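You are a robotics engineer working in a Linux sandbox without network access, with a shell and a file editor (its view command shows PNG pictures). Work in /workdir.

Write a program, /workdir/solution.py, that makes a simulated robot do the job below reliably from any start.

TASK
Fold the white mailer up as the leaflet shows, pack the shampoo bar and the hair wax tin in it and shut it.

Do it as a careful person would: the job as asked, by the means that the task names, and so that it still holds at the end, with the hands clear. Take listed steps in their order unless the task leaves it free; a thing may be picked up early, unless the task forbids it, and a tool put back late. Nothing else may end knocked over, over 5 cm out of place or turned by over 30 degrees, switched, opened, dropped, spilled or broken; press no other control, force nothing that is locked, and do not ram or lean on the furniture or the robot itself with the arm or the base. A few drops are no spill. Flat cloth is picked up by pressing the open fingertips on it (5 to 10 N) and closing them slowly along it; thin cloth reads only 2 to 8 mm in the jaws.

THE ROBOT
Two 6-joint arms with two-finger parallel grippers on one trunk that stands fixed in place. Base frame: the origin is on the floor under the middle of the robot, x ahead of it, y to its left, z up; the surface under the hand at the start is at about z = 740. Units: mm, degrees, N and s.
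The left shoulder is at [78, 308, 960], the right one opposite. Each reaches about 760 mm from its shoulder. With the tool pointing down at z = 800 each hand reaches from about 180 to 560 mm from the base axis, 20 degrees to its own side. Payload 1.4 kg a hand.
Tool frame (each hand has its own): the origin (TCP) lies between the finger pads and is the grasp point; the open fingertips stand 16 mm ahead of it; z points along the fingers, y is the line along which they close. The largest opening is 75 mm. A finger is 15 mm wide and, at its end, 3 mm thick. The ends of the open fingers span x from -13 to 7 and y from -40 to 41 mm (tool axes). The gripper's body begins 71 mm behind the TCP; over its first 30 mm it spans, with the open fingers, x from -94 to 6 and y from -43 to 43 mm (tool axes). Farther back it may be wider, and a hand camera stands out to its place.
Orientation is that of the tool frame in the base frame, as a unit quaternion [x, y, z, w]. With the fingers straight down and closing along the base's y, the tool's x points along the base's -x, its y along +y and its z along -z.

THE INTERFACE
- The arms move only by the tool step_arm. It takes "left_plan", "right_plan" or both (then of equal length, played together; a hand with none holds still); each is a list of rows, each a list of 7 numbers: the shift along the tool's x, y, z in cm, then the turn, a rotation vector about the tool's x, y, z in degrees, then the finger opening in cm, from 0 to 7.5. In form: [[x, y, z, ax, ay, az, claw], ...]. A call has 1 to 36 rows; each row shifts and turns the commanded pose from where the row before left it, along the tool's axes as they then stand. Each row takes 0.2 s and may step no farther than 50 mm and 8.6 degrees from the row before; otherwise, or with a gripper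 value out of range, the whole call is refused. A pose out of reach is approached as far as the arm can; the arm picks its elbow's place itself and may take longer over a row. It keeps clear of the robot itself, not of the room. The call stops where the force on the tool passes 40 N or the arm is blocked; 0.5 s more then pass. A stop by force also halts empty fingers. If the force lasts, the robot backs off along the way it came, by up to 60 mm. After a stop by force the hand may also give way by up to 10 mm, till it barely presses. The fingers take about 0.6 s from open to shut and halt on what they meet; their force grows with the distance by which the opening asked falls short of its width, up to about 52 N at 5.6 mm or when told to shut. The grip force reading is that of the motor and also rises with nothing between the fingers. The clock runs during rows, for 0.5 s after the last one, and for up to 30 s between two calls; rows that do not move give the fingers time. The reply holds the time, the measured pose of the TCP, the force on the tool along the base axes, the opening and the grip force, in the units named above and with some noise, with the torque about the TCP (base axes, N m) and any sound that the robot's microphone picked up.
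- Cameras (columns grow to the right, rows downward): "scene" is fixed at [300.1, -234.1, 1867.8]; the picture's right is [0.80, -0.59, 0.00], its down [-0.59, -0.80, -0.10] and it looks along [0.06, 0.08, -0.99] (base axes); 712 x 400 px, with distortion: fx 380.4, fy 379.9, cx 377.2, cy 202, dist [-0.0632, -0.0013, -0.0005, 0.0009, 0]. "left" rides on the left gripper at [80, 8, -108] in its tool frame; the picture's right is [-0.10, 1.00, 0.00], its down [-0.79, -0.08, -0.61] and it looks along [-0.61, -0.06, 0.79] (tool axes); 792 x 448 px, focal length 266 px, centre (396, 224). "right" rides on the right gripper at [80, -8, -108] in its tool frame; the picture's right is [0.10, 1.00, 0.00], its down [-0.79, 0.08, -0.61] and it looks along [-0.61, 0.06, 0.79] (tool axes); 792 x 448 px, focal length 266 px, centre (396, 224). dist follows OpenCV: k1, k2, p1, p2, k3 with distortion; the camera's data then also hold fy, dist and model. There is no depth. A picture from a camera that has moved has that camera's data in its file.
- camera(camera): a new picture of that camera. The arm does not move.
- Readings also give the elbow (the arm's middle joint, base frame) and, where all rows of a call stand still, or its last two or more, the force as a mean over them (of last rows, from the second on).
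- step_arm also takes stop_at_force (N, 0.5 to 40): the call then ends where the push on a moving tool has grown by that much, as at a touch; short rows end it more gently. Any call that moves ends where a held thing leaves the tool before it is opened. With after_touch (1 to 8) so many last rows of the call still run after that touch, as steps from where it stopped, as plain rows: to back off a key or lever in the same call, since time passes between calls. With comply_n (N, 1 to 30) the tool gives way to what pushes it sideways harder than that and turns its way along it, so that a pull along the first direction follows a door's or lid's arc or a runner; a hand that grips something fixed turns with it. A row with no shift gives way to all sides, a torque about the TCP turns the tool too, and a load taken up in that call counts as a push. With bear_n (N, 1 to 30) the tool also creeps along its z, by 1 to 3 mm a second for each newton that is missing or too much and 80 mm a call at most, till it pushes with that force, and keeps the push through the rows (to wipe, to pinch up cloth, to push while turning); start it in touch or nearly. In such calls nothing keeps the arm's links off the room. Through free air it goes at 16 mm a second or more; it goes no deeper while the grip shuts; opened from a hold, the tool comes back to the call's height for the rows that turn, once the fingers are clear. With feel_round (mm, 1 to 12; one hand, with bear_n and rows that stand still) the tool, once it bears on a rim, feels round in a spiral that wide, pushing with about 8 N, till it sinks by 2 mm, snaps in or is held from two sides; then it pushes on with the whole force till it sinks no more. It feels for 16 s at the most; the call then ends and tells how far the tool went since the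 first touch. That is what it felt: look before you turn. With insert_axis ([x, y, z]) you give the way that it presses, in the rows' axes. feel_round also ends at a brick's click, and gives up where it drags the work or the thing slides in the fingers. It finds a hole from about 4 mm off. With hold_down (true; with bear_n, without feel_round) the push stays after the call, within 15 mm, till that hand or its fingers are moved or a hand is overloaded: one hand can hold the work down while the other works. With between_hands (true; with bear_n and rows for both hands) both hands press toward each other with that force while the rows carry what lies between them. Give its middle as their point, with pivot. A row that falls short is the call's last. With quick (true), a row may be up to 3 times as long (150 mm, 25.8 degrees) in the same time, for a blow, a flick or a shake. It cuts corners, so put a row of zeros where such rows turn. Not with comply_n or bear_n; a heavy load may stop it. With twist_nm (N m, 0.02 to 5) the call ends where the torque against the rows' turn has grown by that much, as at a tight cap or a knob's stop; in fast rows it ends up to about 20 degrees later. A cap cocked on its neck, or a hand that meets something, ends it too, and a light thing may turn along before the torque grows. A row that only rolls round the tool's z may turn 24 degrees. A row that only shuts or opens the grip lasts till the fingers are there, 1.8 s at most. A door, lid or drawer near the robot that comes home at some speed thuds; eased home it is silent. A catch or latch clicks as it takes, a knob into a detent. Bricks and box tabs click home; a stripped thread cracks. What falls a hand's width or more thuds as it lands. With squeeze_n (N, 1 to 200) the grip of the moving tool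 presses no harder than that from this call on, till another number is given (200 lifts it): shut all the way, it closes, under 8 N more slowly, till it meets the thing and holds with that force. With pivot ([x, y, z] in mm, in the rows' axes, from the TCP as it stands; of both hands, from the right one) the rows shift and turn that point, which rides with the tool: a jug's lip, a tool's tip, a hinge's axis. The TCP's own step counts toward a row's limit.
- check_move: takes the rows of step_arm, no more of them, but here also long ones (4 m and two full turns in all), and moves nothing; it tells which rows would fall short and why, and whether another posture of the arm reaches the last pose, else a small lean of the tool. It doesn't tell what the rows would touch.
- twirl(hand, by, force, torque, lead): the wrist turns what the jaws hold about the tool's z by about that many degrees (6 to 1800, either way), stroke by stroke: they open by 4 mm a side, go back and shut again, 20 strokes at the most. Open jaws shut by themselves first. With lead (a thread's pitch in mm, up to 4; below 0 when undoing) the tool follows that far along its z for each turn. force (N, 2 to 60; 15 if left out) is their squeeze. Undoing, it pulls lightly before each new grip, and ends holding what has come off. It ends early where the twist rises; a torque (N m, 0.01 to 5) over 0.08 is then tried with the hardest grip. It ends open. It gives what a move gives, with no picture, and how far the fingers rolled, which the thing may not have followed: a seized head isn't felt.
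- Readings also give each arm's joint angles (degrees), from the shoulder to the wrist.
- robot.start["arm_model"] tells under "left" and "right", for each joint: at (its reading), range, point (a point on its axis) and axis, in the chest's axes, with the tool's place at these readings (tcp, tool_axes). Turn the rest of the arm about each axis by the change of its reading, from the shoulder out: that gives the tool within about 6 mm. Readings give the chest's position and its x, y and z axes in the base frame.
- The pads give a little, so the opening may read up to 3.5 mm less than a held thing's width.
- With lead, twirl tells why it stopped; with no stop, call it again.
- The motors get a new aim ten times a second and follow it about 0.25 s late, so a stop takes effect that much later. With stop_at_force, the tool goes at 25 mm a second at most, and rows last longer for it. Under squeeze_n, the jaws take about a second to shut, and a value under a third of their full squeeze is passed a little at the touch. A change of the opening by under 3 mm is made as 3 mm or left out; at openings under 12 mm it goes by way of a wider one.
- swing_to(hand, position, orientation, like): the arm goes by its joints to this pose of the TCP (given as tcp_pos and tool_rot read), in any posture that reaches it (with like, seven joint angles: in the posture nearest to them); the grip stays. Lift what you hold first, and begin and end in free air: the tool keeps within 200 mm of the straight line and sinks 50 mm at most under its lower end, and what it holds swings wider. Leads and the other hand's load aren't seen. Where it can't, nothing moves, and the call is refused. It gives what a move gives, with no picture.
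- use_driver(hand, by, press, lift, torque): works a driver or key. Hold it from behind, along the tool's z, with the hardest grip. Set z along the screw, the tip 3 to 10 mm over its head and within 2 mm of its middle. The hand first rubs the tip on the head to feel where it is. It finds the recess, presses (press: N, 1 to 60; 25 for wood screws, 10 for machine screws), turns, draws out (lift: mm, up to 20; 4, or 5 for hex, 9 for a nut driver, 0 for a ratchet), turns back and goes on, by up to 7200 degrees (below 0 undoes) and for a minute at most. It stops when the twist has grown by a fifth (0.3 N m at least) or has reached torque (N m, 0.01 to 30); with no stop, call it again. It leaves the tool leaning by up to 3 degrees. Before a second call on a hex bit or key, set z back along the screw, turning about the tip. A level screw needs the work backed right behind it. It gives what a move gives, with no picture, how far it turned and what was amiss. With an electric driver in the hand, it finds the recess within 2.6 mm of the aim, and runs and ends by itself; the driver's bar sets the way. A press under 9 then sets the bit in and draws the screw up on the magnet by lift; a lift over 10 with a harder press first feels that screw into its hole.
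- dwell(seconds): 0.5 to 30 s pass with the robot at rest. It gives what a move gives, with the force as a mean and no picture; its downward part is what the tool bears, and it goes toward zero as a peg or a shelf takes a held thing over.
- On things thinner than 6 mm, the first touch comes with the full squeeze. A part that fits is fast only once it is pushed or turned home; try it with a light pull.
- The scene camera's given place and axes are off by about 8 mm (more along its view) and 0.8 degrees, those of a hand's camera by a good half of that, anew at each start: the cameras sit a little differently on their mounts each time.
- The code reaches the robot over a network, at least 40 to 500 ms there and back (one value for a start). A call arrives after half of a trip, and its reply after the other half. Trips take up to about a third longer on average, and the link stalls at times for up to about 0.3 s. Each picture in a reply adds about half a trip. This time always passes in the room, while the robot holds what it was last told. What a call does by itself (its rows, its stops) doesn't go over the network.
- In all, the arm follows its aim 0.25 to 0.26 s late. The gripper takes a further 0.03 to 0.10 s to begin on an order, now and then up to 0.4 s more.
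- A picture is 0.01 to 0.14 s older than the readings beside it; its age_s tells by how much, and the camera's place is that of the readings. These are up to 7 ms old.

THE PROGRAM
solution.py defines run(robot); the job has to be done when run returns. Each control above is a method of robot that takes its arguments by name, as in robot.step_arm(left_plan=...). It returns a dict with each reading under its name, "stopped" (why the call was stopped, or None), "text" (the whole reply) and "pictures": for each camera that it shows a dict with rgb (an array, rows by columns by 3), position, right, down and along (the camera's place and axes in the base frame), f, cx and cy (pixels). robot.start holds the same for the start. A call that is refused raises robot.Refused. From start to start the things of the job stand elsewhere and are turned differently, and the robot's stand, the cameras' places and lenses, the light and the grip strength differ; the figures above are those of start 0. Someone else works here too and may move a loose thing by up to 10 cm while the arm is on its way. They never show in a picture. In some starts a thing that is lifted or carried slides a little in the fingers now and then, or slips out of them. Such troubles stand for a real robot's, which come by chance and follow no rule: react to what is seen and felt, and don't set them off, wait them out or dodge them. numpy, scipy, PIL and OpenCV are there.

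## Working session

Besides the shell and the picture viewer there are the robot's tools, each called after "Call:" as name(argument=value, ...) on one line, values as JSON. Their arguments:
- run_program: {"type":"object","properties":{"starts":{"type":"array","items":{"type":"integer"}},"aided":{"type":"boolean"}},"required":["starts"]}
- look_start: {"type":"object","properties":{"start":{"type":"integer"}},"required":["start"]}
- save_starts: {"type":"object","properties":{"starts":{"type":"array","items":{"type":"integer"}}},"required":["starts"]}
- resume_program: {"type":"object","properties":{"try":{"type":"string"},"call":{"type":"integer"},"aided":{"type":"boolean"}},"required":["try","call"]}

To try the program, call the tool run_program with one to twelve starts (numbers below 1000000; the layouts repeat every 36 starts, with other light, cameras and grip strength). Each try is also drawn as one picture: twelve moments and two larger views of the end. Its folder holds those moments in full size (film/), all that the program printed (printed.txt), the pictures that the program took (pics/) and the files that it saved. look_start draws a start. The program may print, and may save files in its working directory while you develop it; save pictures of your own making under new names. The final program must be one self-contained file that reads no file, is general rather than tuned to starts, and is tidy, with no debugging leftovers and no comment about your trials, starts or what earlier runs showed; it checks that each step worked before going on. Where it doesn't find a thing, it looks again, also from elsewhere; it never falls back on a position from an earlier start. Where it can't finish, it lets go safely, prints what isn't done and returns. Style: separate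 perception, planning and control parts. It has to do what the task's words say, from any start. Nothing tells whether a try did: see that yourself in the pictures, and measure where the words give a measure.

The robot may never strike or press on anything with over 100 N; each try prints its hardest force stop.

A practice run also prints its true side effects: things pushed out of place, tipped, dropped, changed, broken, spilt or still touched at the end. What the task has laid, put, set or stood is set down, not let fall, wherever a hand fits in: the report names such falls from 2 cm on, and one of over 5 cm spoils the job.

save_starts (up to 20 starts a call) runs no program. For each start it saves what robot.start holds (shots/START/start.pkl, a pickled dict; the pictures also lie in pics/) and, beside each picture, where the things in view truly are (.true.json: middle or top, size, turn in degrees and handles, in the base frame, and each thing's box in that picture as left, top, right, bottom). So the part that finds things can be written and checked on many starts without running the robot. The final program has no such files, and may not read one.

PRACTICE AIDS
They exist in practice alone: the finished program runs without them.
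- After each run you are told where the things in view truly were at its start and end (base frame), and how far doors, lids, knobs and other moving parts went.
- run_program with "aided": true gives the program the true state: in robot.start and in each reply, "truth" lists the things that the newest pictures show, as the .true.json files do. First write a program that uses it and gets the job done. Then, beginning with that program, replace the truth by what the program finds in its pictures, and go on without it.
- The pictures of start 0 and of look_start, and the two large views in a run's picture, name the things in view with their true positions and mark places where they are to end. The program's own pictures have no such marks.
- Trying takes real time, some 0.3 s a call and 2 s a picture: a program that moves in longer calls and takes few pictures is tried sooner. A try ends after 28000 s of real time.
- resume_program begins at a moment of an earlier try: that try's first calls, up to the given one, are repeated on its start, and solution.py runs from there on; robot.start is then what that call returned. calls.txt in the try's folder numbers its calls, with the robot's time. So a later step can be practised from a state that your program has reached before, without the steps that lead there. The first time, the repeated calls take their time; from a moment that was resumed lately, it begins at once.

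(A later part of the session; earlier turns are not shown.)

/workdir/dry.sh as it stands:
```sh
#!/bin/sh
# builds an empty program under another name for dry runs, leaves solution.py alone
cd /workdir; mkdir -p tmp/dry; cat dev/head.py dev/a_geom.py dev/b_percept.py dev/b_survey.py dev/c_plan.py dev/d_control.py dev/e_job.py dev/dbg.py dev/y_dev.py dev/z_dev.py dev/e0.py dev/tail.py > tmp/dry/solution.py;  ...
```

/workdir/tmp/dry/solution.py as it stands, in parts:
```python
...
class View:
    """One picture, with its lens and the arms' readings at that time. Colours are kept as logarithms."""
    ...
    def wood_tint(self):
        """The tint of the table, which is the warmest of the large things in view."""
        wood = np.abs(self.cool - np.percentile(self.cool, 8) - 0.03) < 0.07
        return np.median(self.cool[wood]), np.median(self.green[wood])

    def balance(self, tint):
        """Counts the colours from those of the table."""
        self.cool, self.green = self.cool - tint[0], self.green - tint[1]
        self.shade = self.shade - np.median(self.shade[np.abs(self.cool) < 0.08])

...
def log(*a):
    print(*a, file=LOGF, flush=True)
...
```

```bash
cd /workdir; cat dev/e_job.py
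```

```text
# ---------------------------------------------------------------- the job

class Job(Bench):
    UPRIGHT = 86.0

    def prise(self, hand, panel, edge, offset, bends, R, top, push):
        """Lifts a flat edge by friction against one finger, so far that the crease keeps a little of the bend."""
        out = np.array([*PANELS[panel][2], 0.0])
        end = list(bends)[-1]
        point = out * edge + np.abs(np.cross(out, UP)) * offset - UP * CARD / 2
        hinge = Stroke(panel, 1, offset, None, {}).hinge
        tip = finger_tip(R, 70, out)
        at = tip_at(R, on_panel(end, point, {}), 70, tip)
        self.place(hand, at.shifted(12 * out + 50 * UP), at.shifted(7 * out + 10 * UP))
        self.glance(hand)
        path = [at.shifted(6 * out + UP), at.shifted(6 * out).pushing(-3 * UP, tip),
                at.pushing(-2 * out - 3 * UP, tip), at.pushing(-push * out - 2 * UP, tip)]
        self.move(hand, *path, step=3)
        path = []
        for angle in np.linspace(0, top, 9)[1:]:
            strain = min(angle / 18, 1)
            state = {panel: angle, **{name: strain * most for name, most in bends.items()}}
            place = on_panel(end, point, state)
            chord = unit(place - hinge)
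            aim = tip_at(rotv(0.7 * logr(panel_poses(state)[end][:3, :3])) @ R, place, 70, tip)
            path.append(aim.pushing(-push * chord + 2.0 * strain * unit(UP - chord * chord[2]), tip))
        self.move(hand, *path, step=6); show(self.rig, hand, tip, 'prised')
        self.move(hand, *path[-2::-1], at.shifted(4 * UP), at.shifted(20 * out + 15 * UP), step=10)

    def get_under(self, hand, stroke, edge, deeper=0):
        """Slides the shut fingers under a raised edge."""
        out = np.array([*PANELS[stroke.panel][2], 0.0])
        under = tip_at(stroke.axes(0), [*stroke.point[:2], 1.5])
        before = edge - stroke.point @ out
        self.place(hand, under.shifted((before + 30) * out + 30 * UP), under.shifted((before + 12) * out + 6 * UP))
        self.move(hand, under.shifted((before + 8) * out), under.shifted(-deeper * out), step=4)

    def set_upright(self, hand, stroke, angle, moment):
        """Bends a wall past upright, a little more each time, till it springs back to upright."""
        peak = 112.0
        for _ in range(5):
            reached, moment = self.bend(hand, stroke, angle, peak, moment); show(self.rig, hand, TIP, 'peak %.0f reached %.0f M %.0f' % (peak, reached, moment))
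            angle = max(0.45 * reached + 8, 68)
            self.move(hand, *stroke.aims(peak, angle, moment, 0), step=10)
            rest = self.see_angle(stroke.panel, 0.6 * reached)
            if rest > self.UPRIGHT - 2.5:
                return True
            peak = min(reached + (self.UPRIGHT - rest) / (rest / reached + 0.1), 152)
        return False

    def raise_back(self):
        near = self.axis(-X)
        pusher, holder = ('right', 'left') if self.axis(-Y) @ Y > 0 else ('left', 'right')
        R = hand_axes(Y, 52, near)
        self.hold(holder, R, (0, -25), tip_at(R, [0, -70, 70]), force=22)
        self.prise(pusher, 'back', 265.7, 0, {'lid': 12, 'tuck': 4}, hand_axes(-Y, 7, near), 30, 4.5)
        self.see_angle('back', 3)
        self.checkpoint()
        axes = lambda angle: hand_axes(-Y, np.interp(angle, [30, 75, 110], [46, 55, 48]), near)
        far = Stroke('back', 206, 0, axes, {})
        self.get_under(pusher, far, 265.7)
        self.move(pusher, *far.aims(2, 20, 0, 300), *far.aims(20, 108, 300, 300), step=12); show(self.rig, pusher, TIP, 'far')
        self.move(pusher, *far.aims(108, 74, 300, 0), step=15)
        stroke = Stroke('back', 50, 0, axes, {})
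        self.belief.expect(3, back=74)
        self.move(pusher, stroke.aim(74), step=12); show(self.rig, pusher, TIP, 'slid')
        self.checkpoint()
        self.set_upright(pusher, stroke, 74, 130)
        self.move(pusher, self.aim(pusher).shifted(60 * Y))
        self.let_go(holder, tip_at(R, [0, -70, 70]))

    def raise_front(self):
        near = self.axis(-X)
        holder, pusher = ('right', 'left') if self.axis(-Y) @ Y > 0 else ('left', 'right')
        angles = self.belief.angles()
        up, normal = panel_axes('tuck', angles)
        R = frame(-up * np.cos(0.4) - near * np.sin(0.4), near)
        grip = tip_at(R, on_panel('tuck', [0, 243, 0], angles), 30)
        self.place(holder, grip.backed(60).shifted(60 * Y), grip.backed(45), grip, within=2)
        self.move(holder, grip.opened(0), squeeze_n=15, rest=4); show(self.rig, holder, TIP, 'pinch')
        tipped = [grip.opened(0).within(about(-X, a, [0, 53, 0])) for a in (10, 20, 30)]
        self.move(holder, *tipped, step=10); show(self.rig, holder, TIP, 'tipped')
        stroke = Stroke('front', 44, 20 * near[0], lambda angle: hand_axes(Y, np.interp(angle, [90, 130], [48, 57]), near), {})
        self.glance(pusher)
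        self.get_under(pusher, stroke, 112); show(self.rig, pusher, TIP, 'under')
        self.move(holder, *tipped[1::-1], grip.opened(0), step=10)
        self.move(holder, grip, rest=2)
        self.glance(pusher)
        R, x = turn(X, 8) @ hand_axes(-near, 25, near), 20 * near[0]
        over = [tip_at(hand_axes(-near, 40, near), [x, y, 235]) for y in (70, 0)] + [tip_at(R, [x, 8, 70])]
        self.hold(holder, R, (x, 22), grip.backed(35), *over, force=24)
        self.glance(holder, pusher, loose=(4, 2))
        self.checkpoint()
        self.move(pusher, *stroke.aims(20, 70, 280, 250), step=8); show(self.rig, pusher, TIP, 'mid')
        self.set_upright(pusher, stroke, 70, 150)
        self.move(pusher, self.aim(pusher).shifted(-50 * Y + 30 * UP))
        self.let_go(holder, over[-1])

    def turn_to(self, hand, goal):
        """Takes the front wall between the fingers and slides the mailer to a pose."""
        now, angles = self.frame(), self.belief.angles()
        s = -SIDE[hand]
        grip = tip_at(turn(X, 90 - angles['front']) @ hand_axes(-s * X, 25, s * X), on_panel('front', [s * 20, -90, 0], angles), 30)
        self.place(hand, grip.backed(45), grip, step=30, within=2)
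        self.move(hand, grip.opened(0), squeeze_n=25, rest=4)
        held = inv(self.rig.tool(hand)) @ now
        self.rig.move(hand, *[grip.opened(0).within(blend(now, goal, u)) for u in np.linspace(0, 1, 9)[1:]], step=12, swing=5)
        T = self.rig.tool(hand) @ held
        self.belief.place_box(T[0, 3], T[1, 3], np.degrees(np.arctan2(T[1, 0], T[0, 0])), 3, 2)
        self.move(hand, self.aim(hand).opened(30), rest=2)
        self.move(hand, self.aim(hand).backed(60), free=True)

    def fold_ear(self, hand, ear, out, peak=156):
        angles = self.belief.angles()
        end = np.sign(PANELS[ear][3][0][1])
        first, last = np.array([(53, -8, 90), (58, -45, 82)] if end > 0 else [(45, -5, 20), (45, 20, 20)])
        axes = lambda angle: from_side(out, *(first + (last - first) * np.interp(angle, [20, 140], [0, 1])))
        stroke = Stroke(ear, 28, end * (51.5 + (9 if end > 0 else 16)), axes, angles)
        ready = stroke.aim(angles[ear]).shifted(end * 12 * Y)
        self.place(hand, ready.shifted(40 * out + 75 * UP), ready.shifted(20 * out + 5 * UP), ready, step=30, within=2)
        self.move(hand, *stroke.aims(angles[ear], 20, 0, 35), *stroke.aims(20, 70, 35, 45), step=8); show(self.rig, hand, TIP, 'ear70')
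        reached, moment = self.bend(hand, stroke, 70, peak, 45, 45); show(self.rig, hand, TIP, 'reached %.0f M %.0f' % (reached, moment))
        self.rig.wait(7)
        self.move(hand, *stroke.aims(peak, 100, moment, 0), step=10)
        away = self.aim(hand).backed(0)
        self.belief.expect(5, **{ear: 90})
        self.move(hand, away.shifted(25 * out), away.shifted(60 * out + 10 * UP), free=True)
        self.see_angle(ear, 90)

    def nudge_back(self, hand, out):
        """Pushes the back wall upright by the lid's wing."""
        angles = self.belief.angles()
        R = from_side(out, 53, 0, 90)
        at = lambda back: tip_at(R, on_panel('wingR' if out[0] > 0 else 'wingL', 100 * out + 148 * Y - 5 * UP, {**angles, 'back': back}))
        first = at(angles['back'] - 8)
        self.move(hand, first.shifted(45 * out), first, at(94), at(80), step=10); show(self.rig, hand, TIP, 'nudged')
        self.move(hand, at(76), at(76).shifted(60 * out), at(95).shifted(70 * out), free=True)
        self.see_angle('back', 84)

    def line_up_ears(self, hand, out):
        """Nearly closes the fingers on both ears of a side, which sets them in line."""
        grip = tip_at(hand_axes(Y, 38, -Y), 80 * out + 12 * Y + 13 * UP)
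        wide = grip.shifted(-8 * out).opened(50)
        self.place(hand, wide.backed(45).shifted(60 * UP), wide.backed(45).shifted(15 * UP), wide, step=30, within=2)
        self.move(hand, grip.opened(20), grip.opened(4), rest=2); show(self.rig, hand, TIP, 'straddled')
        self.release(hand)

    def raise_side(self, hand, holder, tag, out):
        axes = lambda angle: turn(Y, out[0] * np.interp(angle, [20, 90], [55, 40])) @ hand_axes(Y, np.interp(angle, [20, 90], [0, 34]), -Y)
        far = Stroke('outer' + tag, 110, -15, axes, {})
        pressed = self.aim(holder)
        tipped = lambda angle: pressed.backed(0).pushing(-2 * UP).within(about(-out[0] * Y, angle, -83 * out))
        self.move(holder, tipped(0), tipped(8), step=8); show(self.rig, holder, TIP, 'tipped')
        self.glance(hand)
        self.get_under(hand, far, 209.8); show(self.rig, hand, TIP, 'under')
        self.move(holder, tipped(0), pressed, step=8); show(self.rig, holder, TIP, 'down')
        self.glance(hand)
        self.move(hand, *far.aims(5, 20, 0, 150), *far.aims(20, 93, 150, 130), step=12); show(self.rig, hand, TIP, 'raised')

    def roll_over(self, hand, tag, out):
        outer, top, inner = (name + tag for name in ('outer', 'top', 'inner'))
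        axes = lambda lean: turn(Y, out[0] * lean) @ hand_axes(Y, 34, -Y)

        def rolled(angle, anchored=1.0, radius=32, moment=130):
            bent = min(angle - 8, 92)
            state = {outer: 90, top: bent, inner: angle - bent}
            point = on_panel(inner, out * (151.1 + radius) - CARD / 2 * UP, state)
            lean = min(0.47 * (180 - angle), 57)
            opening = (84.7 - point @ out) / np.cos(np.radians(lean)) if angle > 60 else 62
            aim = tip_at(axes(lean), point, opening, finger_tip(axes(lean), opening, -out))
            force = panel_axes(inner, state)[1] * moment / np.interp(angle, [90, 100], [radius + 7, radius])
            lacking = 190 - np.cross(point - 83.2 * out, force) @ np.cross(out, UP)
            aim = aim.pushing(force - anchored * out * max(lacking / 30, 4))
            aim.state = state
            return aim

        def pinching(lean):
            tip = finger_tip(axes(lean), min(self.rig.readings[hand].opening, 22), out)
            return tip_at(axes(lean), 84.7 * out + 32 * UP, 0, tip).pushing(-3 * out)

        def see(tag):
            R, w = self.aim(hand).pose[:3, :3], self.rig.readings[hand].opening
            show(self.rig, hand, finger_tip(R, w, -out), tag + ' o' + str(self.tip(hand, finger_tip(R, w, out))))

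        self.move(hand, rolled(16, 0, 36, 60), rolled(30, 0), rolled(45, 0), rolled(60, 0), rolled(60), step=8); see('anchored')
        self.move(hand, *[rolled(a) for a in range(65, 161, 5)], step=6); see('rolled')
        self.checkpoint()
        self.rig.clicked = False
        for _ in range(6):
            self.move(hand, pinching(-3), pinching(7), squeeze_n=18, swing=2, rest=1); see('rocked')
            if self.rig.readings[hand].opening < 11.5:
                break
        self.belief.expect(3, **{outer: 90, top: 90, inner: 90})
        shut = tip_at(axes(0), 80 * out + 32 * UP)
        for squeeze, push in ((7, 13), (13, 24)):
            self.move(hand, shut, squeeze_n=squeeze, rest=2)
            self.move(hand, shut.pushing(-push * UP), rest=1); see('dragged')
            if self.rig.clicked:
                break
        self.release(hand, 65)
        return self.rig.clicked

    def press_wall(self, hand, out, force=10, x=78):
        """Presses a fingertip on top of a finished side wall."""
        touch = tip_at(turn(Y, out[0] * 30) @ hand_axes(Y, 30, -Y), x * out + 8 * Y + 64 * UP)
        self.place(hand, touch.backed(30), touch.shifted(8 * UP), within=1.5)
        self.move(hand, touch.pushing(-3 * UP), touch.pushing(-force * UP), step=4); show(self.rig, hand, TIP, 'pressed')
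        return touch

    def take_front(self, hand, lean=28):
        """Takes the front wall between the fingers, near the hand's own end of it, and presses it down upright."""
        s, angles = -SIDE[hand], self.belief.angles()
        upright = tip_at(hand_axes(-s * X, lean, s * X), [s * (65 - 0.75 * lean), -51.5, 33], 30)
        grip = upright.within(about(X, 90 - angles['front'], np.array([0, -51.5, CARD / 2])))
        self.place(hand, grip.backed(40).shifted(30 * UP), grip.backed(40), grip, step=30, within=2)
        self.move(hand, grip.opened(0), squeeze_n=30, rest=4)
        self.move(hand, upright.opened(0), upright.opened(0).pushing(-22 * UP)); show(self.rig, hand, TIP, 'front')
        self.belief.expect(2, front=90)

    def release(self, hand, back=45, up=40):
        eased = self.aim(hand).backed(0)
        self.move(hand, eased, eased.opened(30), rest=2)
        self.move(hand, eased.opened(30).backed(back), eased.opened(30).backed(back).shifted(up * UP), free=True)

    def fold_side(self, hand, first):
        holder = HANDS[hand == 'left']
        tag, out = hand[0].upper(), -SIDE[hand] * X
        self.take_front(holder)
        self.glance(hand)
        for ear in ('backear', 'frontear'):
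            self.fold_ear(hand, ear + tag, out)
        self.line_up_ears(hand, out)
        if self.see_angle('back', 75) < 83:
            self.nudge_back(hand, out)
        self.checkpoint()
        self.raise_side(hand, holder, tag, out)
        self.checkpoint()
        self.roll_over(hand, tag, out)
        touch = self.press_wall(hand, out)
        self.let_go(hand, touch.backed(70))
        self.release(holder)
        self.checkpoint()

    def fold_sides(self):
        self.fold_side('left', True)
        self.fold_side('right', False)

    def crease(self, hand, out, panel, point, lid, peak, seconds):
        """Takes a flap of the lid between the fingers and turns it to a peak, and the lid to an angle."""
        angles = self.belief.angles()

        def pinch(lid, angle, opening=0):
            state = {**angles, 'lid': lid, panel: angle}
            R = panel_poses(state)[panel][:3, :3] @ frame(-0.84 * out - 0.54 * Y, out)
            aim = tip_at(R, on_panel(panel, point, state), opening)
            aim.state = state
            return aim

        grip = pinch(angles['lid'], angles[panel], 30)
        self.place(hand, grip.backed(60), grip, step=30, within=2)
        self.move(hand, grip.opened(0), squeeze_n=30, rest=4); show(self.rig, hand, TIP, 'pinched')
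        turned = lambda u: pinch(angles['lid'] + (lid - angles['lid']) * u ** 1.5, u * peak)
        self.move(hand, *[turned(u) for u in np.linspace(0, 1, 10)[1:]]); show(self.rig, hand, TIP, 'creased')
        self.rig.wait(seconds)
        self.move(hand, turned(0.78), turned(0.55))
        self.belief.expect(5, **{name: turned(0.55).state[name] for name in ('lid', panel)})
        self.release(hand, 50, 0)
        self.see_angle(panel, 0.55 * peak)

    def fold_wing(self, hand, tag, out, peak=149):
        wing = 'wing' + tag
        self.crease(hand, out, wing, 94 * out + 165 * Y, self.belief.angles()['lid'], 55, 0.5)
        angles = self.belief.angles()
        axes = lambda angle: from_side(out, *[np.interp(angle, [20, 90, 160], v) for v in ([62, 68, 75], [-5, -20, -36], [90, 85, 85])])
        yielding = lambda angle: {'lid': angles['lid'] + np.interp(angle, [25, 55, 90, 160], [0, 6, 2, -5])}
        stroke = Stroke(wing, 40, 158, axes, angles, yielding)
        ready = stroke.aim(angles[wing] - 16)
        self.place(hand, ready.shifted(50 * out + 10 * UP), ready, step=30, within=2)
        self.move(hand, *stroke.aims(angles[wing], 55, 0, 100), step=8); show(self.rig, hand, TIP, 'wing55')
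        reached, moment = self.bend(hand, stroke, 55, peak, 100, 100); show(self.rig, hand, TIP, 'reached %.0f M %.0f' % (reached, moment))
        self.rig.wait(7)
        self.move(hand, *stroke.aims(peak, 92, moment, 0), step=10)
        self.belief.expect(5, **{wing: 92})
        away = self.aim(hand).backed(0)
        self.move(hand, away.shifted(25 * out), away.shifted(70 * out + 10 * UP), free=True)
        self.see_angle(wing, 92)

    def shut_lid(self, hand, out):
        """The rear fingertip drives the lid; as it slides toward the hinge, the front one wedges the tuck in."""
        angles = self.belief.angles()

        def fork(lid, lean, radius, moment=200, opening=50):
            R = turn(X, lean) @ hand_axes(-out, 52, out)
            state = {**angles, 'back': 91, 'lid': lid}
            along, normal = panel_axes('lid', state)
            hinge = on_panel('lid', -28 * out + 112.5 * Y - CARD / 2 * UP, state)
            tip = finger_tip(R, opening, Y) + 3 * X
            aim = tip_at(R, hinge + radius * along, opening, tip)
            front = apply(aim.pose, tip * [1, -1, 1]) - hinge
            tuck = np.degrees(np.arctan2(front @ normal - CARD / 2, front @ along - 99.5)) - 2
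            state['tuck'] = max(tuck, angles['tuck']) if opening < 70 and lid < 75 else angles['tuck'] if lid < 75 else 90
            push = panel_axes('tuck', state)[1] * np.clip(3 * (state['tuck'] - angles['tuck']), 0, 130) / 38 * (lid < 66)
            aim = aim.pushing(push + normal * (moment - np.cross(front, push)[0]) / radius)
            aim.state = state
            return aim

        def see(a):
            show(self.rig, hand, finger_tip(self.aim(hand).pose[:3, :3], a.opening, Y) + 3 * X, 'fork %.0f %.0f' % (a.state['lid'], a.state['tuck']))

        first = fork(angles['lid'] - 7, -8, 89, 0, 75)
        self.place(hand, first.shifted(5 * UP + 140 * out), first, step=30, within=2)
        over = fork(30, -31, 88)
        wide = over.opened(75); wide.state = {**over.state, 'lid': 25}
        self.follow(hand, fork(5, -13, 89, 90, 75), wide, over, fork(32, -11, 86), fork(36, -6, 75), fork(41, -1, 65),
                    fork(46, 4, 55), fork(50, 8, 47), fork(57, 15, 47), fork(64, 22, 47), see=see)
        self.checkpoint()
        self.follow(hand, fork(67, 22, 64), fork(73, 22, 77), fork(82, 22, 79), see=see)
        for a in (fork(90, 22, 79, 250), fork(90, 22, 79, 650)):
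            self.move(hand, a, step=6); see(a)
        self.rig.wait(8)
        self.belief.expect(3, lid=90, tuck=90)
        self.let_go(hand, self.aim(hand).backed(70))

    def close_up(self):
        for hand in HANDS[::-1]:
            holder, tag, out = HANDS[hand == 'left'], hand[0].upper(), -SIDE[hand] * X
            self.take_front(holder, 38)
            self.glance(hand)
            if hand == 'right':
                self.crease(hand, out, 'tuck', 36 * out + 226 * Y, -32, 108, 7)
                self.checkpoint()
            self.fold_wing(hand, tag, out)
            self.release(holder)
            self.checkpoint()
        touch = self.press_wall(holder, -out, 18, 80.5)
        self.shut_lid(hand, out)
        self.let_go(holder, touch.backed(70))
```

```bash
cd /workdir; cat dev/y_dev.py dev/z_dev.py dev/dbg.py dev/head.py dev/tail.py dev/dry.py tmp/ld.py; cat dev/e10.py dev/e11.py
```

```text
# ================================================================ DEV HARNESS
import pickle, os, time, glob
LOGF = open('log.txt', 'w') if '/runs/' in os.getcwd() else None
def log(*a):
    print(*a, file=LOGF, flush=True)
def say(*a):
    log(*a); print(*a)
np.set_printoptions(suppress=True, precision=1, linewidth=200)
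DATA = []
class Spy:
    def __init__(s, robot, n=0):
        s._r = robot; s.n = n; s.start = robot.start; s.Refused = robot.Refused; s.truth = robot.start.get('truth', []); s.t = 0; s.last = robot.start
        s.txt = open('texts.txt', 'w')
    def __getattr__(s, name):
        f = getattr(s._r, name)
        def g(**kw):
            r = f(**kw); s.n += 1
            print(s.n, name, {k: (len(v) if k.endswith('plan') else v) for k, v in kw.items()}, '\n', r['text'], file=s.txt, flush=True)
            if r.get('truth'): s.truth = r['truth']
            if 't' in r: s.t = r['t']; s.last = r
            s.reply = r
            return r
        return g
SHORT = {'front wall':'front','back wall':'back','lid':'lid','tuck flap':'tuck'}
for w, c in (('right','R'),('left','L')):
    SHORT.update({w+' outer wall':'outer'+c, w+' wall top':'top'+c, w+' inner wall':'inner'+c, w+' back ear':'backear'+c, w+' front ear':'frontear'+c, w+' lid wing':'wing'+c})
def truth_of(spy):
    ang = {}; box = None
    for t in spy.truth:
        n = t['name'].replace('white mailer', '').strip()
        if n == '': box = (*t['centre'], t['yaw'], t['tilt'])
        elif n in SHORT: ang[SHORT[n]] = t['now']
    return box, ang
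def tr(rig):
    box, ang = truth_of(rig.robot)
    return 'T%s ' % (list(box) if box else '') + ' '.join('%s=%.0f' % kv for kv in ang.items() if abs(kv[1]) > 0.6)
def be(rig):
    B = rig.belief; b = B.x[B.BOX]
    return 'B[%.1f %.1f %.1f yaw %.1f tilt %.1f] ' % (*b[:3], wrap(np.degrees(b[5])), np.degrees(np.hypot(b[3], b[4]))) + ' '.join('%s=%.0f' % kv for kv in B.angles().items() if abs(kv[1]) > 0.6)
def keep(rig, obj=None):
    spy = rig.robot; rig.robot = None
    pickle.dump((rig, obj), open('ck_%d.pkl' % spy.n, 'wb')); rig.robot = spy
    log('checkpoint', spy.n)
def restore(robot, run, call):
    rig, obj = pickle.load(open(glob.glob('/workdir/runs/%s*/ck_%d.pkl' % (run, call))[0], 'rb'))
    rig.robot = Spy(robot, call)
    for c in rig.chains.values(): c.limits[2, 0] = Chain.STRETCHED
    return rig, obj
def stash(rig, view):
    """Keeps what is needed to fit this picture again offline."""
    v = dict(view.__dict__); v.pop('blue'); v['rgb'] = np.clip(v['rgb'], 0, 255).astype('uint8')
    pickle.dump((v, rig.belief, truth_of(rig.robot)), open('v_%03d.pkl' % rig.robot.n, 'wb'))
def snap(rig, cam, fit=False, **kw):
    v = rig.look(cam); stash(rig, v); sh = None
    if fit:
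        sh = rig.belief.see_mailer(v, **kw); log('  fit', rig.robot.n, cam, 'share %.2f' % sh['all'], be(rig))
    cv2.imwrite('o_%03d.jpg' % rig.robot.n, draw(rig.belief, v))
    return v
def Mf(rig):
    """mailer frame with z=0 on the table"""
    b = rig.belief.x[rig.belief.BOX]
    return hom(rotv([0, 0, b[5]]), [b[0], b[1], TABLE])
def at_tip(R, p, tip):
    return hom(R, np.asarray(p, float) - R @ np.asarray(tip, float))
def show(rig, h, tip=TIP, tag=''):
    M = inv(Mf(rig)); r = rig.readings[h]
    DATA.append(dict(h=h, tag=tag, qa=rig.arms[h].q.copy(), way=rig.arms[h].way.copy(), cmd=rig.arms[h].command.copy(), q=r.q, pose=r.pose, F=r.force, T=rig.robot.last[h + '_wrist_torque'], tip=tip))
    pickle.dump((DATA, rig.chains), open('d.pkl', 'wb'))
    log('%d t=%.0f %s %s tip' % (rig.robot.n, rig.robot.t, tag, h[0]), apply(M @ rig.tool(h), tip), 'aim', apply(M @ rig.aim(h).pose, tip), 'F', M[:3, :3] @ r.force, 'w%.1f' % r.opening, tr(rig))
def calibrate(rig):
    m = truth_of(rig.robot)[0]
    B = rig.belief; B.place_box(m[0], m[1], m[3], 1, 0.5)
    C = apply(Mf(rig), [0, 30, 0])
    rig.play({h: [Aim(hom(frame([0, 0, -1], [-1, 0, 0]), [300, s * 330, 950]), 75)] for h, s in zip(HANDS, (1, -1))}, step=40, swing=7, free=True)
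    for h, s in zip(HANDS, (1, -1)):
        for i, (dx, dy, z, zx, zy, a) in enumerate([(-60, 60, 900, 0, 0, 0), (-30, 60, 850, 0.2, -0.5, 50), (-60, 130, 800, 0.2, -0.6, 90), (-90, 0, 810, 0.6, 0, -10), (-60, 30, 810, 0.1, -0.1, 40)]):
            R = frame([zx, zy * s, -1], [-np.cos(np.radians(a)), s * np.sin(np.radians(a)), 0])
            rig.move(h, Aim(hom(R, [C[0] + dx, C[1] + s * dy, z]), 75), step=40, swing=7, free=True)
            v = rig.look(h); stash(rig, v)
            ft = B.see_fingertips(v) if i < 3 else None
            sh = B.see_mailer(v, reaches=(30, 25, 20, 15, 10, 6, 4, 3, 3) if i < 3 else (15, 10, 6, 4, 3, 3))
            log('cal', h, i, ft, 'share %.2f' % sh['all'], be(rig))
            cv2.imwrite('o_%03d.jpg' % rig.robot.n, draw(B, v))
        rig.move(h, Aim(hom(frame([0, 0, -1], [-1, 0, 0]), [300, s * 330, 900]), 75), step=40, swing=7, free=True)
    snap(rig, 'scene', True, reaches=(12, 10, 6, 4, 3, 2))
    for h in HANDS: log(h, np.degrees(B.x[B.PART[h]][:6]), B.x[B.PART[h]][16:19], B.x[B.PART[h]][22:])

from scipy.spatial import ConvexHull, cKDTree
def hull_points(H, step=2.5):
    c = ConvexHull(H); P = []
    for t in H[c.simplices]:
        n = int(max(np.linalg.norm(t - np.roll(t, 1, 0), axis=1)) / step) + 1
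        i, j = np.mgrid[:n + 1, :n + 1]; k = i + j <= n
        P.append(t[0] + np.outer(i[k] / n, t[1] - t[0]) + np.outer(j[k] / n, t[2] - t[0]))
    P = np.vstack(P); return P[np.unique(np.round(P / (step * 0.7)), axis=0, return_index=True)[1]], c.equations
_HC = {}
def hand_model(h, w):
    k = (h, round(w))
    if k not in _HC:
        parts = [hull_points(H) for H in hand_hulls(h, w)]
        P = np.vstack([p for p, _ in parts]); _HC[k] = (P, np.concatenate([[i] * len(p) for i, (p, _) in enumerate(parts)]), cKDTree(P), [e for _, e in parts])
    return _HC[k]
PARTS = ['f%d' % i for i in range(5)] * 2 + ['body', 'wrist', 'stalk', 'cam']
def hand_dist(h, T, w, X):
    P, part, tree, EQ = hand_model(h, w)
    Y = apply(inv(T), X); d, j = tree.query(Y)
    near = np.nonzero(d < 25)[0]
    if len(near):
        ins = np.min([(Y[near] @ E[:, :3].T + E[:, 3]).max(1) for E in EQ], 0)
        d[near] = np.where(ins < 0, ins, d[near])
    i = d.argmin()
    return d[i], PARTS[part[j[i]]], i
def hands_gap(TL, wl, TR, wr):
    P, part = hand_model('right', wr)[:2]
    d, a, i = hand_dist('left', TL, wl, apply(TR, P[::5]))
    return '%.0f %s-%s' % (d, a, PARTS[part[::5][i]])
_G = {n: (lambda g: g[inside(PANELS[n][3], g)])(np.mgrid[-214:215:2.5, -113:267:2.5].reshape(2, -1).T) for n in NAMES}
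_G = {n: np.vstack([np.c_[g, np.zeros(len(g))], EDGE_AT[EDGE_PANEL == i]]) for i, (n, g) in enumerate(_G.items())}
def box_gaps(h, T, w, angles, limit=12):
    """T in the mailer frame with z=0 on the table"""
    out = []; PP = panel_poses(angles)
    for n in NAMES:
        d, a, i = hand_dist(h, T, w, apply(PP[n], _G[n]) + [0, 0, 1.5])
        if d - 1.5 < limit: out.append('%s:%s %.0f' % (n, a, d - 1.5))
    P, part = hand_model(h, w)[:2]; z = apply(T, P)[:, 2]; k = part >= 10
    if z[k].min() < 25: out.append('table:%s %.0f' % (PARTS[part[k][z[k].argmin()]], z[k].min()))
    return ' | '.join(out)
def margins(rig, h, aims):
    q = rig.arms[h].q; last = rig.aim(h); worst = (999, 0, 0)
    for k, a in enumerate(aims):
        for u in (0.25, 0.5, 0.75, 1):
            b = last.toward(a, u)
            pose, q, short = rig.belief.reading_for(h, b.pose, q)
            c = rig.chains[h]; qc = q + c.jacobian(q).T @ b.load / Arm.STIFFNESS
            m = np.degrees(np.minimum(qc - c.limits[:, 0], c.limits[:, 1] - qc))
            worst = min(worst, (m.min() - short, int(m.argmin()) + 1, k))
        last = a
    return worst
_play = Rig.play
def checked_play(rig, paths, *a, **k):
    for h, aims in paths.items():
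        w = margins(rig, h, aims)
        if w[0] < 5: log('  !! margin %s %.0f joint %d aim %d' % (h, *w))
    ok = _play(rig, paths, *a, **k)
    if not ok: log('  !! STOP', rig.robot.n, rig.robot.last['stopped'], [l for l in rig.robot.last['text'].split('\n') if 'short' in l])
    if not ok and STRICT[0] and 'held thing' not in str(rig.robot.last['stopped']): raise SystemExit
    return ok
STRICT = [True]
Rig.play = checked_play
def gaps(rig, angles=None, tag='', limit=8):
    M = inv(Mf(rig)); A = dict(rig.belief.angles()); A.update(truth_of(rig.robot)[1]); A.update(angles or {})
    T = {h: M @ rig.tool(h) for h in HANDS}; w = {h: rig.readings[h].opening for h in HANDS}
    log('   gaps', tag, 'hands', hands_gap(T['left'], w['left'], T['right'], w['right']), *['%s[%s]' % (h[0], box_gaps(h, T[h], w[h], A, limit)) for h in HANDS])
def sync(rig, sigma=1.0):
    rig.belief.expect(sigma, **truth_of(rig.robot)[1])

def _see_angle(self, panel, expected):
    rig = self.rig
    rig.belief.expect(8, **{panel: expected})
    for cam in ('left', 'right', 'scene')[:CAMS[0]]:
        v = rig.look(cam); stash(rig, v)
    sync(rig); true_place(rig); a = truth_of(rig.robot)[1].get(panel, expected)
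    log('  see', rig.robot.n, panel, '%.1f' % a, tr(rig))
    return a
CAMS = [3]
Job.see_angle = _see_angle
Job.checkpoint = lambda self: keep(self.rig)
def true_place(rig, s=1.0):
    m = truth_of(rig.robot)[0]
    if m: rig.belief.place_box(m[0], m[1], m[3], s, s / 2)
def _glance(self, *cams, loose=(1, 0.5), **k):
    for c in cams:
        v = self.rig.look(c); stash(self.rig, v)
        true_place(self.rig); sync(self.rig)
        cv2.imwrite('o_%03d.jpg' % self.rig.robot.n, draw(self.belief, v))
    log('  glance', self.rig.robot.n, tr(self.rig))
Job.glance = _glance
def draw(B,view,s=1,hands=True,pts=False,flip=True):
    img=cv2.resize(np.clip(view.rgb[:,:,::-1],0,255).astype('uint8'),None,fx=s,fy=s,interpolation=cv2.INTER_CUBIC)
    Tc=B.camera(view)
    def line(a,b,col):
        if a[2]>20 and b[2]>20:
            u=np.clip((view.pixels(np.array([a,b]))+0.5)*s-0.5,-9000,9000)
            cv2.line(img,tuple((u[0]*16).astype(int).tolist()),tuple((u[1]*16).astype(int).tolist()),col,1,cv2.LINE_AA,4)
    if pts:
        e=Outline(view,Tc,B.box(),B.angles(),B.robot_depth(view,Tc))
        if len(e.uv):
          off,fd=e.match(view,3)
          for u,f,o,g in zip(e.uv,e.falls,off,fd):
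            cv2.circle(img,tuple((((u+0.5)*s-0.5)*16).astype(int).tolist()),20,((0,200,0) if f else (255,120,0)) if g and abs(o)<1.5 else (0,0,255),-1,cv2.LINE_AA,4)
    else:
      PP=panel_poses(B.angles())
      for n in NAMES:
        T=inv(Tc)@B.box()@PP[n]; P=np.array([[x,y,0] for x,y in PANELS[n][3]],float)
        P[:,2]=1.5*np.sign(inv(T)[2,3]); Y=apply(T,P)
        for a,b in zip(Y,np.roll(Y,-1,0)): line(a,b,(0,0,255))
    if hands:
      for h,r in view.readings.items():
        T=inv(Tc)@B.tool(h,r.pose,r.q)
        for H in hand_hulls(h,r.opening)[:None if h!=view.name else 11]:
            Y=apply(T,H)
            if (Y[:,2]>15).all():
                hull=cv2.convexHull((((view.pixels(Y)+0.5)*s-0.5)*16).astype(np.int32)); cv2.polylines(img,[hull],True,(0,255,255),1,cv2.LINE_AA,4)
    return img[::-1,::-1].copy() if flip and view.name!='scene' else img
def tile(ims,f='tmp/a.png',cols=2,w=1584):
    ims=[cv2.resize(i,(ims[0].shape[1],ims[0].shape[0])) for i in ims]
    while len(ims)%cols: ims.append(np.zeros_like(ims[0]))
    im=np.vstack([np.hstack(ims[i:i+cols]) for i in range(0,len(ims),cols)])
    s=min(1,w/im.shape[1]); cv2.imwrite(f,cv2.resize(im,None,fx=s,fy=s,interpolation=cv2.INTER_AREA))
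__name__ = 'prog'
import sys as _s, types as _t
_m = _t.ModuleType('prog'); _m.__dict__.update(globals()); _s.modules['prog'] = _m
"""Kinematic dry run: prints the smallest joint margin and gaps for every play."""
import sys, pickle; sys.path.insert(0, '/workdir/tmp/dry')
import solution as S
from solution import *
def seg(P, a, b):
    d = b - a; u = np.clip((P - a) @ d / (d @ d), 0, 1)
    return np.linalg.norm(P - a - u[:, None] * d, axis=1)
def rod_points(rods): return [(a + np.linspace(0, 1, 12)[:, None] * (b - a), r) for a, b, r in rods]
_G2 = {n: np.vstack([g[::5], EDGE_AT[EDGE_PANEL == NAMES.index(n)]]) for n, g in S._G.items()}
def all_gaps(rig, T, q, w, M, angles, hands):
    out = {}
    PP = panel_poses(angles); pts = {n: apply(M, apply(PP[n], _G2[n]) + [0, 0, 1.5]) for n in NAMES}
    rods = {h: rig.chains[h].rods(q[h]) for h in HANDS}
    cloud = {h: apply(T[h], hand_model(h, w[h])[0][::6]) for h in HANDS}
    for h in hands:
        c = h[0] + ':'
        for n, P in pts.items():
            if np.linalg.norm(P - apply(T[h], [-20, 0, -80]), axis=1).min() < 150:
                d, a, i = hand_dist(h, T[h], w[h], P); out[c + a + '-' + n] = d - 1.5
            out[c + 'rod-' + n] = min((seg(P, a, b) - r).min() for a, b, r in rods[h]) - 1.5
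        part = hand_model(h, w[h])[1][::6]
        out[c + 'body-table'] = cloud[h][part >= 10, 2].min() - TABLE
        box = lambda P: np.linalg.norm(np.maximum(0, np.c_[P[:, 0] - 175, 795 - P[:, 2], P[:, 2] - 925]), axis=1).min()
        out[c + 'beam'] = min([box(cloud[h])] + [box(P) - r for P, r in rod_points(rods[h])]) - 5
    if np.linalg.norm(T['left'][:3, 3] - T['right'][:3, 3]) < 420:
        d, a, i = hand_dist('left', T['left'], w['left'], cloud['right']); out['HANDS ' + a + '-' + PARTS[hand_model('right', w['right'])[1][::6][i]]] = d - 10
        out['RODS'] = min([(seg(cloud[o], a, b) - r).min() for h, o in (HANDS, HANDS[::-1]) for a, b, r in rods[h]] + [(seg(P, a, b) - r - r2).min() for a, b, r in rods['left'] for P, r2 in rod_points(rods['right'])]) - 10
    return out
_aim = Stroke.aim
def aim2(self, angle, moment=0.0):
    a = _aim(self, angle, moment); a.state = self.state(angle); return a
Stroke.aim = aim2
_within = Aim.within
def within2(self, T):
    a = _within(self, T)
    if hasattr(self, 'state'): a.state = self.state
    return a
Aim.within = within2
HOLD = ['r']
class Fake:
    n = 0; t = 0
    def __init__(s, start): s.start = start; s.truth = []
    def dwell(s, **k): pass
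class DryRig(Rig):
    limit = 6; quiet = False
    def tool(self, h):
        return self.arms[h].aim.pose if self.arms[h].aim else Rig.tool(self, h)
    def wait(self, s): pass
    def place(self, hand, *aims, within=1.0, **o): return self.move(hand, *aims, **o)
    def play(self, paths, step=20, swing=6, **o):
        import inspect
        names = [f.function for f in inspect.stack()[1:7] if f.function not in ('move', 'place', 'play')]
        line = [f.lineno for f in inspect.stack()[1:7] if f.function not in ('move', 'place', 'play')][0]
        M = Mf(self); worst = {}; mar = (999,)
        for k, goals in enumerate(zip(*paths.values())):
            begin = {h: self.arms[h].aim for h in paths}
            n = max(1, int(max(max(apart(begin[h].pose, g.pose)[0] / 20, apart(begin[h].pose, g.pose)[1] / 10) for h, g in zip(paths, goals))))
            for i in range(n):
                st = self.belief.angles()
                for h, g in zip(paths, goals):
                    a = begin[h].toward(g, (i + 1) / n); c = self.chains[h]
                    q, short = c.solve(a.pose, self.arms[h].q); self.arms[h].q = q; self.arms[h].aim = a
                    qc = q + c.jacobian(q).T @ a.load / Arm.STIFFNESS
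                    m = np.degrees(np.minimum(qc - c.limits[:, 0], c.limits[:, 1] - qc)); mar = min(mar, (m.min() - short, h[0], int(m.argmin()) + 1, k))
                    if hasattr(g, 'state'):
                        s0 = getattr(begin[h], 'state', g.state)
                        st.update({p: s0.get(p, v) + (v - s0.get(p, v)) * (i + 1) / n for p, v in g.state.items()})
                        if i == n - 1: a.state = g.state
                if not self.quiet:
                    G = all_gaps(self, {h: self.arms[h].aim.pose for h in HANDS}, {h: self.arms[h].q for h in HANDS}, {h: self.arms[h].aim.opening for h in HANDS}, M, st, HANDS if any(hasattr(g, 'state') for g in goals) else paths)
                    for key, d in G.items():
                        if d < self.limit and d < worst.get(key, (99,))[0]: worst[key] = (d, k)
        self.worst_margin = min(getattr(self, 'worst_margin', (999,)), (*mar, names[0] + ':%d' % line))
        if not self.quiet:
            txt = ' '.join('%s %.0f@%d' % (key, *v) for key, v in sorted(worst.items(), key=lambda kv: kv[1]) if not ('f0' in key and v[0] > -3.5) and not (key[2:4] in ('f1','f2','f4') and key[0] == HOLD[0] and key.endswith(('earR', 'front'))))
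            if txt or mar[0] < 15: print('%-22s' % ('/'.join(names[:2][::-1]) + ':%d' % line), 'margin %.0f %s j%d@%d |' % mar, txt)
        return True
def make(x, y, yaw, start=26, **angles):
    rig = DryRig(Fake(pickle.load(open('/workdir/shots/%d/start.pkl' % start, 'rb'))))
    rig.belief.place_box(x, y, yaw, 1, 1); rig.belief.expect(1, **angles)
    job = Job(rig); rig.quiet = True; job.park(*HANDS); rig.quiet = False
    return job
S.show = lambda *a, **k: None
S.log = lambda *a, **k: None
def see(self, panel, expected):
    self.belief.expect(1, **{panel: expected}); return expected
Job.see_angle = see; Job.checkpoint = lambda self: None
Job.glance = lambda self, *a, **k: None

def follow(self, hand, *aims, **k): self.move(hand, *aims)
Job.follow = follow
import sys,pickle,glob; sys.path.insert(0,'/workdir/tmp/dry')
from solution import *
def load(run,n):
    d,B,t=pickle.load(open(glob.glob('/workdir/runs/%s*/v_%03d.pkl'%(run,n))[0],'rb'))
    v=View.__new__(View); v.__dict__.update(d); v.rgb=v.rgb.astype('float32'); v.blue=np.ascontiguousarray(v.rgb[...,2]); return v,B,t
def run(robot):
    rig, _ = restore(robot, '070', 341)
    job = self = Job(rig); sync(rig); true_place(rig)
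    touch = self.press_wall('right', X, 22, 79.5)
    self.shut_lid('left', -X)
    self.let_go('right', touch.backed(70))
    self.park(*HANDS); self.glance('left', 'right', 'scene'); self.checkpoint()
def run(robot):
    rig, _ = restore(robot, '022', 24) if os.path.exists(glob.glob('/workdir/runs/022*')[0] + '/ck_24.pkl') and False else (None, None)
    rig = Rig(Spy(robot)); job = self = Job(rig); true_place(rig)
    self.park(*HANDS)
    def pose():
        m = truth_of(rig.robot)[0]; return level_pose(m[0], m[1], m[3])
    def trial(name, hand, grip, D, force):
        self.glance('scene')
        self.place(hand, grip.shifted(50 * UP), grip.shifted(12 * UP), step=30, within=3)
        pressed = grip.pushing(-force * UP)
        self.move(hand, grip.pushing(-2 * UP), pressed, step=4)
        b0 = pose(); t0 = rig.tool(hand)
        now = self.frame()
        rig.move(hand, *[pressed.within(now @ blend(np.eye(4), D, u)) if abs(D[0, 1]) < 1e-6 else pressed.within(now @ about(UP, u * np.degrees(np.arcsin(D[1, 0])), apply(grip.pose, TIP))) for u in np.linspace(0, 1, 7)[1:]], step=8, swing=4, rest=1)
        b1 = pose(); t1 = rig.tool(hand)
        p0, p1 = apply(t0, TIP), apply(t1, TIP)
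        moved = apply(b1 @ inv(b0), p0)
        log(name, 'force', force, 'tip moved', (p1 - p0)[:2], 'card moved', (moved - p0)[:2], 'hand turned %.1f card turned %.1f' % (np.degrees(logr(t1[:3, :3] @ t0[:3, :3].T)[2]), np.degrees(logr(b1[:3, :3] @ b0[:3, :3].T)[2])), 'F', rig.readings[hand].force)
        true_place(rig)
        self.let_go(hand, self.aim(hand).backed(0).shifted(50 * UP))
    s = 1
    for lean in (0, 20, -20):
        for w in (70, 0):
            s = -s
            trial('lid lean %d w %d shift' % (lean, w), 'right', tip_at(hand_axes(X, lean, X), [0, 160, CARD], w), hom(t=[s * 40, 0, 0]), 7)
    for lean in (0, 20):
        for force in (3, 10):
            s = -s
            trial('lid lean %d turn' % lean, 'right', tip_at(hand_axes(X, lean, X), [0, 160, CARD], 75), hom(turn(UP, s * 20)), force)
    for lean in (0, 20):
        for force in (3, 10):
            s = -s
            trial('ear+wing lean %d turn' % lean, 'right', tip_at(hand_axes(X, lean, X), [100, 120, CARD], 75), hom(turn(UP, s * 20)), force)
```

```bash
cd /workdir; cat tmp/r4.py; ls runs | tail -60 | tr '\n' ' '; for r in runs/0[2-7]*; do n=$(ls $r/v_*.pkl 2>/dev/null | wc -l); [ $n -gt 0 ] && echo -n "$(basename $r):$n "; done; du -sh runs; df -h . | tail -1
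```

```text
import sys, pickle; sys.path.insert(0, '/workdir/tmp/dry')
from solution import *
poses=np.load('/workdir/tmp/poses.npy'); IT=pickle.load(open('/workdir/tmp/items.pkl','rb'))
for s in range(36):
    st=pickle.load(open('/workdir/shots/%d/start.pkl'%s,'rb'))
    ch={h:Chain(st,h) for h in HANDS}; B=Belief(ch); rd={h:Reading(st,h) for h in HANDS}
    txt=[]; maps=[]; t0=time.time()
    for cam in ('scene','left','right'):
        v=View(cam,st['pictures'][cam],rd); v.balance(v.wood_tint()); S=Sight(v,B); m=TableMap(S); maps.append(m)
        sc,x,y,yaw=m.find_blank()
        t='%s %.2f(%3.0f %3.0f %3.0f)'%(cam[0],sc,x-poses[s][0],y-poses[s][1],wrap(yaw-np.degrees(poses[s][2])))
        if cam=='scene': box=level_pose(x,y,yaw)
        for th in (BAR,TIN):
            if cam==('right' if th is BAR else 'left'): continue
            sc,(x,y,yaw)=th.find(S); T=IT[s][th.name]
            t+=' %s%.2f(%3.0f %3.0f%s)'%(th.name[0],sc,x-T[0],y-T[1],' %3.0f'%wrap(yaw-T[2]) if th is BAR else '') if sc else ' -'
        txt.append(t)
    print('%2d'%s,' | '.join(txt),'%d %d'%free_table(maps[:1],box),'%d %d'%free_table(maps,box))
print(time.time()-t0)
022_start26 023_start26 024_start26 025_start26 026_start26 027_start26 028_start26 029_start26 030_start26 031_start26 032_start26 033_start26 034_start26 035_start26 036_start26 037_start26 038_start26 039_start26 040_start26 041_start26 042_start26 043_start26 044_start26 045_start26 046_start26 047_start26 048_start26 049_start26 050_start26 051_start26 052_start26 053_start26 054_start26 055_start0 055_start10 055_start25 055_start4 055_start5 055_start62 055_start9 055_start98 056_start26 057_start26 058_start26 059_start26 060_start26 061_start26 062_start26 063_start26 064_start26 065_start26 066_start26 067_start26 068_start26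 069_start26 070_start26 071_start26 072_start26 073_start26 074_start26 020_start26:12 021_start26:14 022_start26:11 023_start26:3 024_start26:19 025_start26:4 026_start26:8 027_start26:4 028_start26:4 029_start26:2 030_start26:2 032_start26:2 033_start26:1 034_start26:17 035_start26:25 036_start26:25 037_start26:26 038_start26:21 039_start26:25 040_start26:6 042_start26:20 043_start26:20 044_start26:13 045_start26:6 046_start26:13 047_start26:2 048_start26:3 049_start26:2 050_start26:2 051_start26:2 052_start26:2 054_start26:16 055_start0:17 055_start10:17 055_start25:18 055_start4:18 055_start5:18 055_start62:18 055_start9:18 055_start98:17 056_start26:14 057_start26:5 058_start26:2 059_start26:2 060_start26:2 061_start26:2 062_start26:2 063_start26:5 064_start26:27 066_start26:30 067_start26:14 068_start26:14 069_start26:14 070_start26:20 071_start26:3 072_start26:3 073_start26:3 074_start26:14 1.7G	runs
/dev/vda        252G  3.3G   78G   4% /
```

View /workdir/start0/pics/000_scene.png

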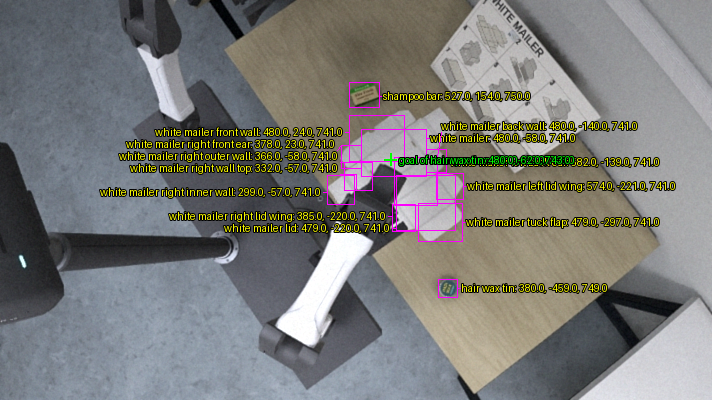

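```bash
cd /workdir; cat > tmp/ld.py <<'EOF'
import sys,pickle,glob; sys.path.insert(0,'/workdir/tmp/dry')
from solution import *
_TINT={}
def tint_of(run,cam):
    s=int(glob.glob('/workdir/runs/%s*'%run)[0].split('start')[1])
    if (s,cam) not in _TINT:
        fs=sorted(glob.glob('/workdir/runs/*_start%d/v_*.pkl'%s))
        for f in fs:
            d=pickle.load(open(f,'rb'))[0]
            if d['name']==cam: break
        _TINT[s,cam]=mkview(d).wood_tint()
    return _TINT[s,cam]
def mkview(d):
    v=View.__new__(View); v.__dict__.update(d); v.rgb=v.rgb.astype('float32')+0.5
    red, green, blue = np.log(v.rgb + 4).transpose(2, 0, 1)
    v.shade, v.cool, v.green = (green + blue) / 2, blue - red, green - (red + blue) / 2
    return v
def load(run,n):
    d,B,t=pickle.load(open(glob.glob('/workdir/runs/%s*/v_%03d.pkl'%(run,n))[0],'rb'))
    v=mkview(d); v.balance(d.get('tint') or tint_of(run,v.name)); return v,B,t
def views(run):
    return [int(f[-7:-4]) for f in sorted(glob.glob('/workdir/runs/%s*/v_*.pkl'%run))]
EOF
cat > tmp/t.py <<'EOF'
exec(open('/workdir/tmp/ld.py').read())
for run in ('022','038','066','070','055_start0','055_start5'):
    out={}
    for n in views(run):
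        d=pickle.load(open(glob.glob('/workdir/runs/%s*/v_%03d.pkl'%(run,n))[0],'rb'))[0]
        v=mkview(d); t=v.wood_tint(); wood=np.abs(v.cool-t[0])<0.07
        out.setdefault(v.name,[]).append('%d:%.2f/%.2f/%.1f'%(n,t[0],t[1],np.median(v.shade[wood])))
    for c in out: print(run,c,' '.join(out[c]))
EOF
./dry.sh tmp/t.py; tail -3 runs/066*/calls.txt; ls -l --time-style=full-iso runs/066*/v_*.pkl | sed -n '1p;$p'
```

```text
022 left 3:-0.42/0.01/4.8 5:-0.42/0.01/4.6 7:-0.41/0.01/4.6 9:-0.41/0.01/4.6 11:-0.42/0.01/4.6
022 right 14:-0.12/0.06/4.8 16:-0.12/0.05/4.6 18:-0.11/0.05/4.7 20:-0.11/0.05/4.7 22:-0.12/0.05/4.7
022 scene 24:-0.28/0.05/4.7
038 right 84:-0.13/0.06/4.7 99:-0.11/0.05/4.8 106:-0.11/0.05/4.7 111:-0.11/0.05/4.9 121:-0.11/0.05/4.8 127:-0.11/0.05/4.7 134:-0.12/0.06/4.9
038 left 85:-0.42/0.01/4.8 89:-0.42/0.01/4.6 96:-0.41/0.01/4.7 100:-0.41/0.01/4.7 105:-0.41/0.01/4.7 110:-0.41/0.01/4.7 120:-0.42/0.01/4.7 126:-0.42/0.01/4.7 133:-0.41/0.01/4.7
038 scene 107:-0.28/0.05/4.8 112:-0.28/0.05/4.8 122:-0.28/0.05/4.8 128:-0.28/0.05/4.8 135:-0.28/0.05/4.7
066 left 151:-0.41/0.01/4.8 159:-0.42/0.01/4.7 169:-0.40/0.01/4.5 177:-0.41/0.01/4.6 182:-0.43/0.01/4.6 186:-0.42/0.01/4.6 192:-0.41/0.01/4.8 226:-0.40/0.01/4.6 235:-0.40/0.01/4.6 243:-0.40/0.01/4.6 271:-0.41/0.01/4.7
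066 right 160:-0.08/0.04/4.8 170:-0.08/0.04/4.9 178:-0.09/0.04/4.8 183:-0.08/0.04/4.8 217:-0.11/0.05/4.6 227:-0.13/0.06/4.7 236:-0.10/0.05/4.7 244:-0.12/0.05/4.8 247:-0.11/0.05/4.7 252:-0.12/0.05/4.8 272:-0.12/0.06/4.8
066 scene 161:-0.28/0.05/4.8 171:-0.28/0.05/4.8 179:-0.28/0.05/4.8 184:-0.28/0.05/4.8 228:-0.28/0.05/4.8 237:-0.28/0.05/4.8 245:-0.28/0.05/4.8 273:-0.28/0.05/4.7
070 right 277:-0.12/0.06/4.9 287:-0.10/0.05/4.7 298:-0.10/0.05/4.5 309:-0.13/0.06/4.8 328:-0.10/0.05/4.7 338:-0.09/0.05/4.7 367:-0.12/0.06/4.8
070 left 286:-0.40/0.00/4.5 297:-0.40/0.00/4.6 308:-0.39/0.00/4.6 317:-0.39/0.00/4.5 327:-0.41/0.01/4.4 337:-0.42/0.01/4.7 366:-0.41/0.01/4.7
070 scene 288:-0.28/0.05/4.8 299:-0.28/0.05/4.8 310:-0.28/0.05/4.7 329:-0.28/0.05/4.7 339:-0.28/0.05/4.7 368:-0.28/0.05/4.7
055_start0 left 3:-0.20/0.05/4.8 5:-0.20/0.05/4.7 7:-0.18/0.04/4.8 9:-0.19/0.05/4.8 11:-0.19/0.05/4.9 46:-0.20/0.05/4.6 56:-0.20/0.05/4.7 60:-0.20/0.05/4.7
055_start0 right 14:-0.27/0.04/4.7 16:-0.28/0.04/4.6 18:-0.25/0.03/4.8 20:-0.27/0.04/4.7 22:-0.27/0.04/4.7 42:-0.27/0.04/4.7
055_start0 scene 24:-0.23/0.05/4.8 26:-0.23/0.05/4.8 33:-0.23/0.05/4.8
055_start5 left 3:-0.22/0.07/4.8 5:-0.22/0.07/4.7 7:-0.20/0.06/4.7 9:-0.21/0.06/4.7 11:-0.22/0.06/4.7 60:-0.22/0.06/4.6 71:-0.22/0.06/4.6 75:-0.22/0.06/4.7
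055_start5 right 14:-0.17/0.08/4.7 16:-0.16/0.08/4.6 18:-0.13/0.07/4.7 20:-0.16/0.08/4.6 22:-0.16/0.08/4.6 56:-0.17/0.08/4.7
055_start5 scene 24:-0.22/0.08/4.8 26:-0.22/0.08/4.8 34:-0.22/0.08/4.8 42:-0.22/0.08/4.8
271 545.2 s camera
272 545.5 s camera
273 545.8 s camera
-rw-r--r-- 1 agent agent 1116921 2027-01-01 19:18:52.458247056 +0000 runs/066_start26/v_151.pkl
-rw-r--r-- 1 agent agent  906940 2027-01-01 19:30:25.907102249 +0000 runs/066_start26/v_273.pkl
```

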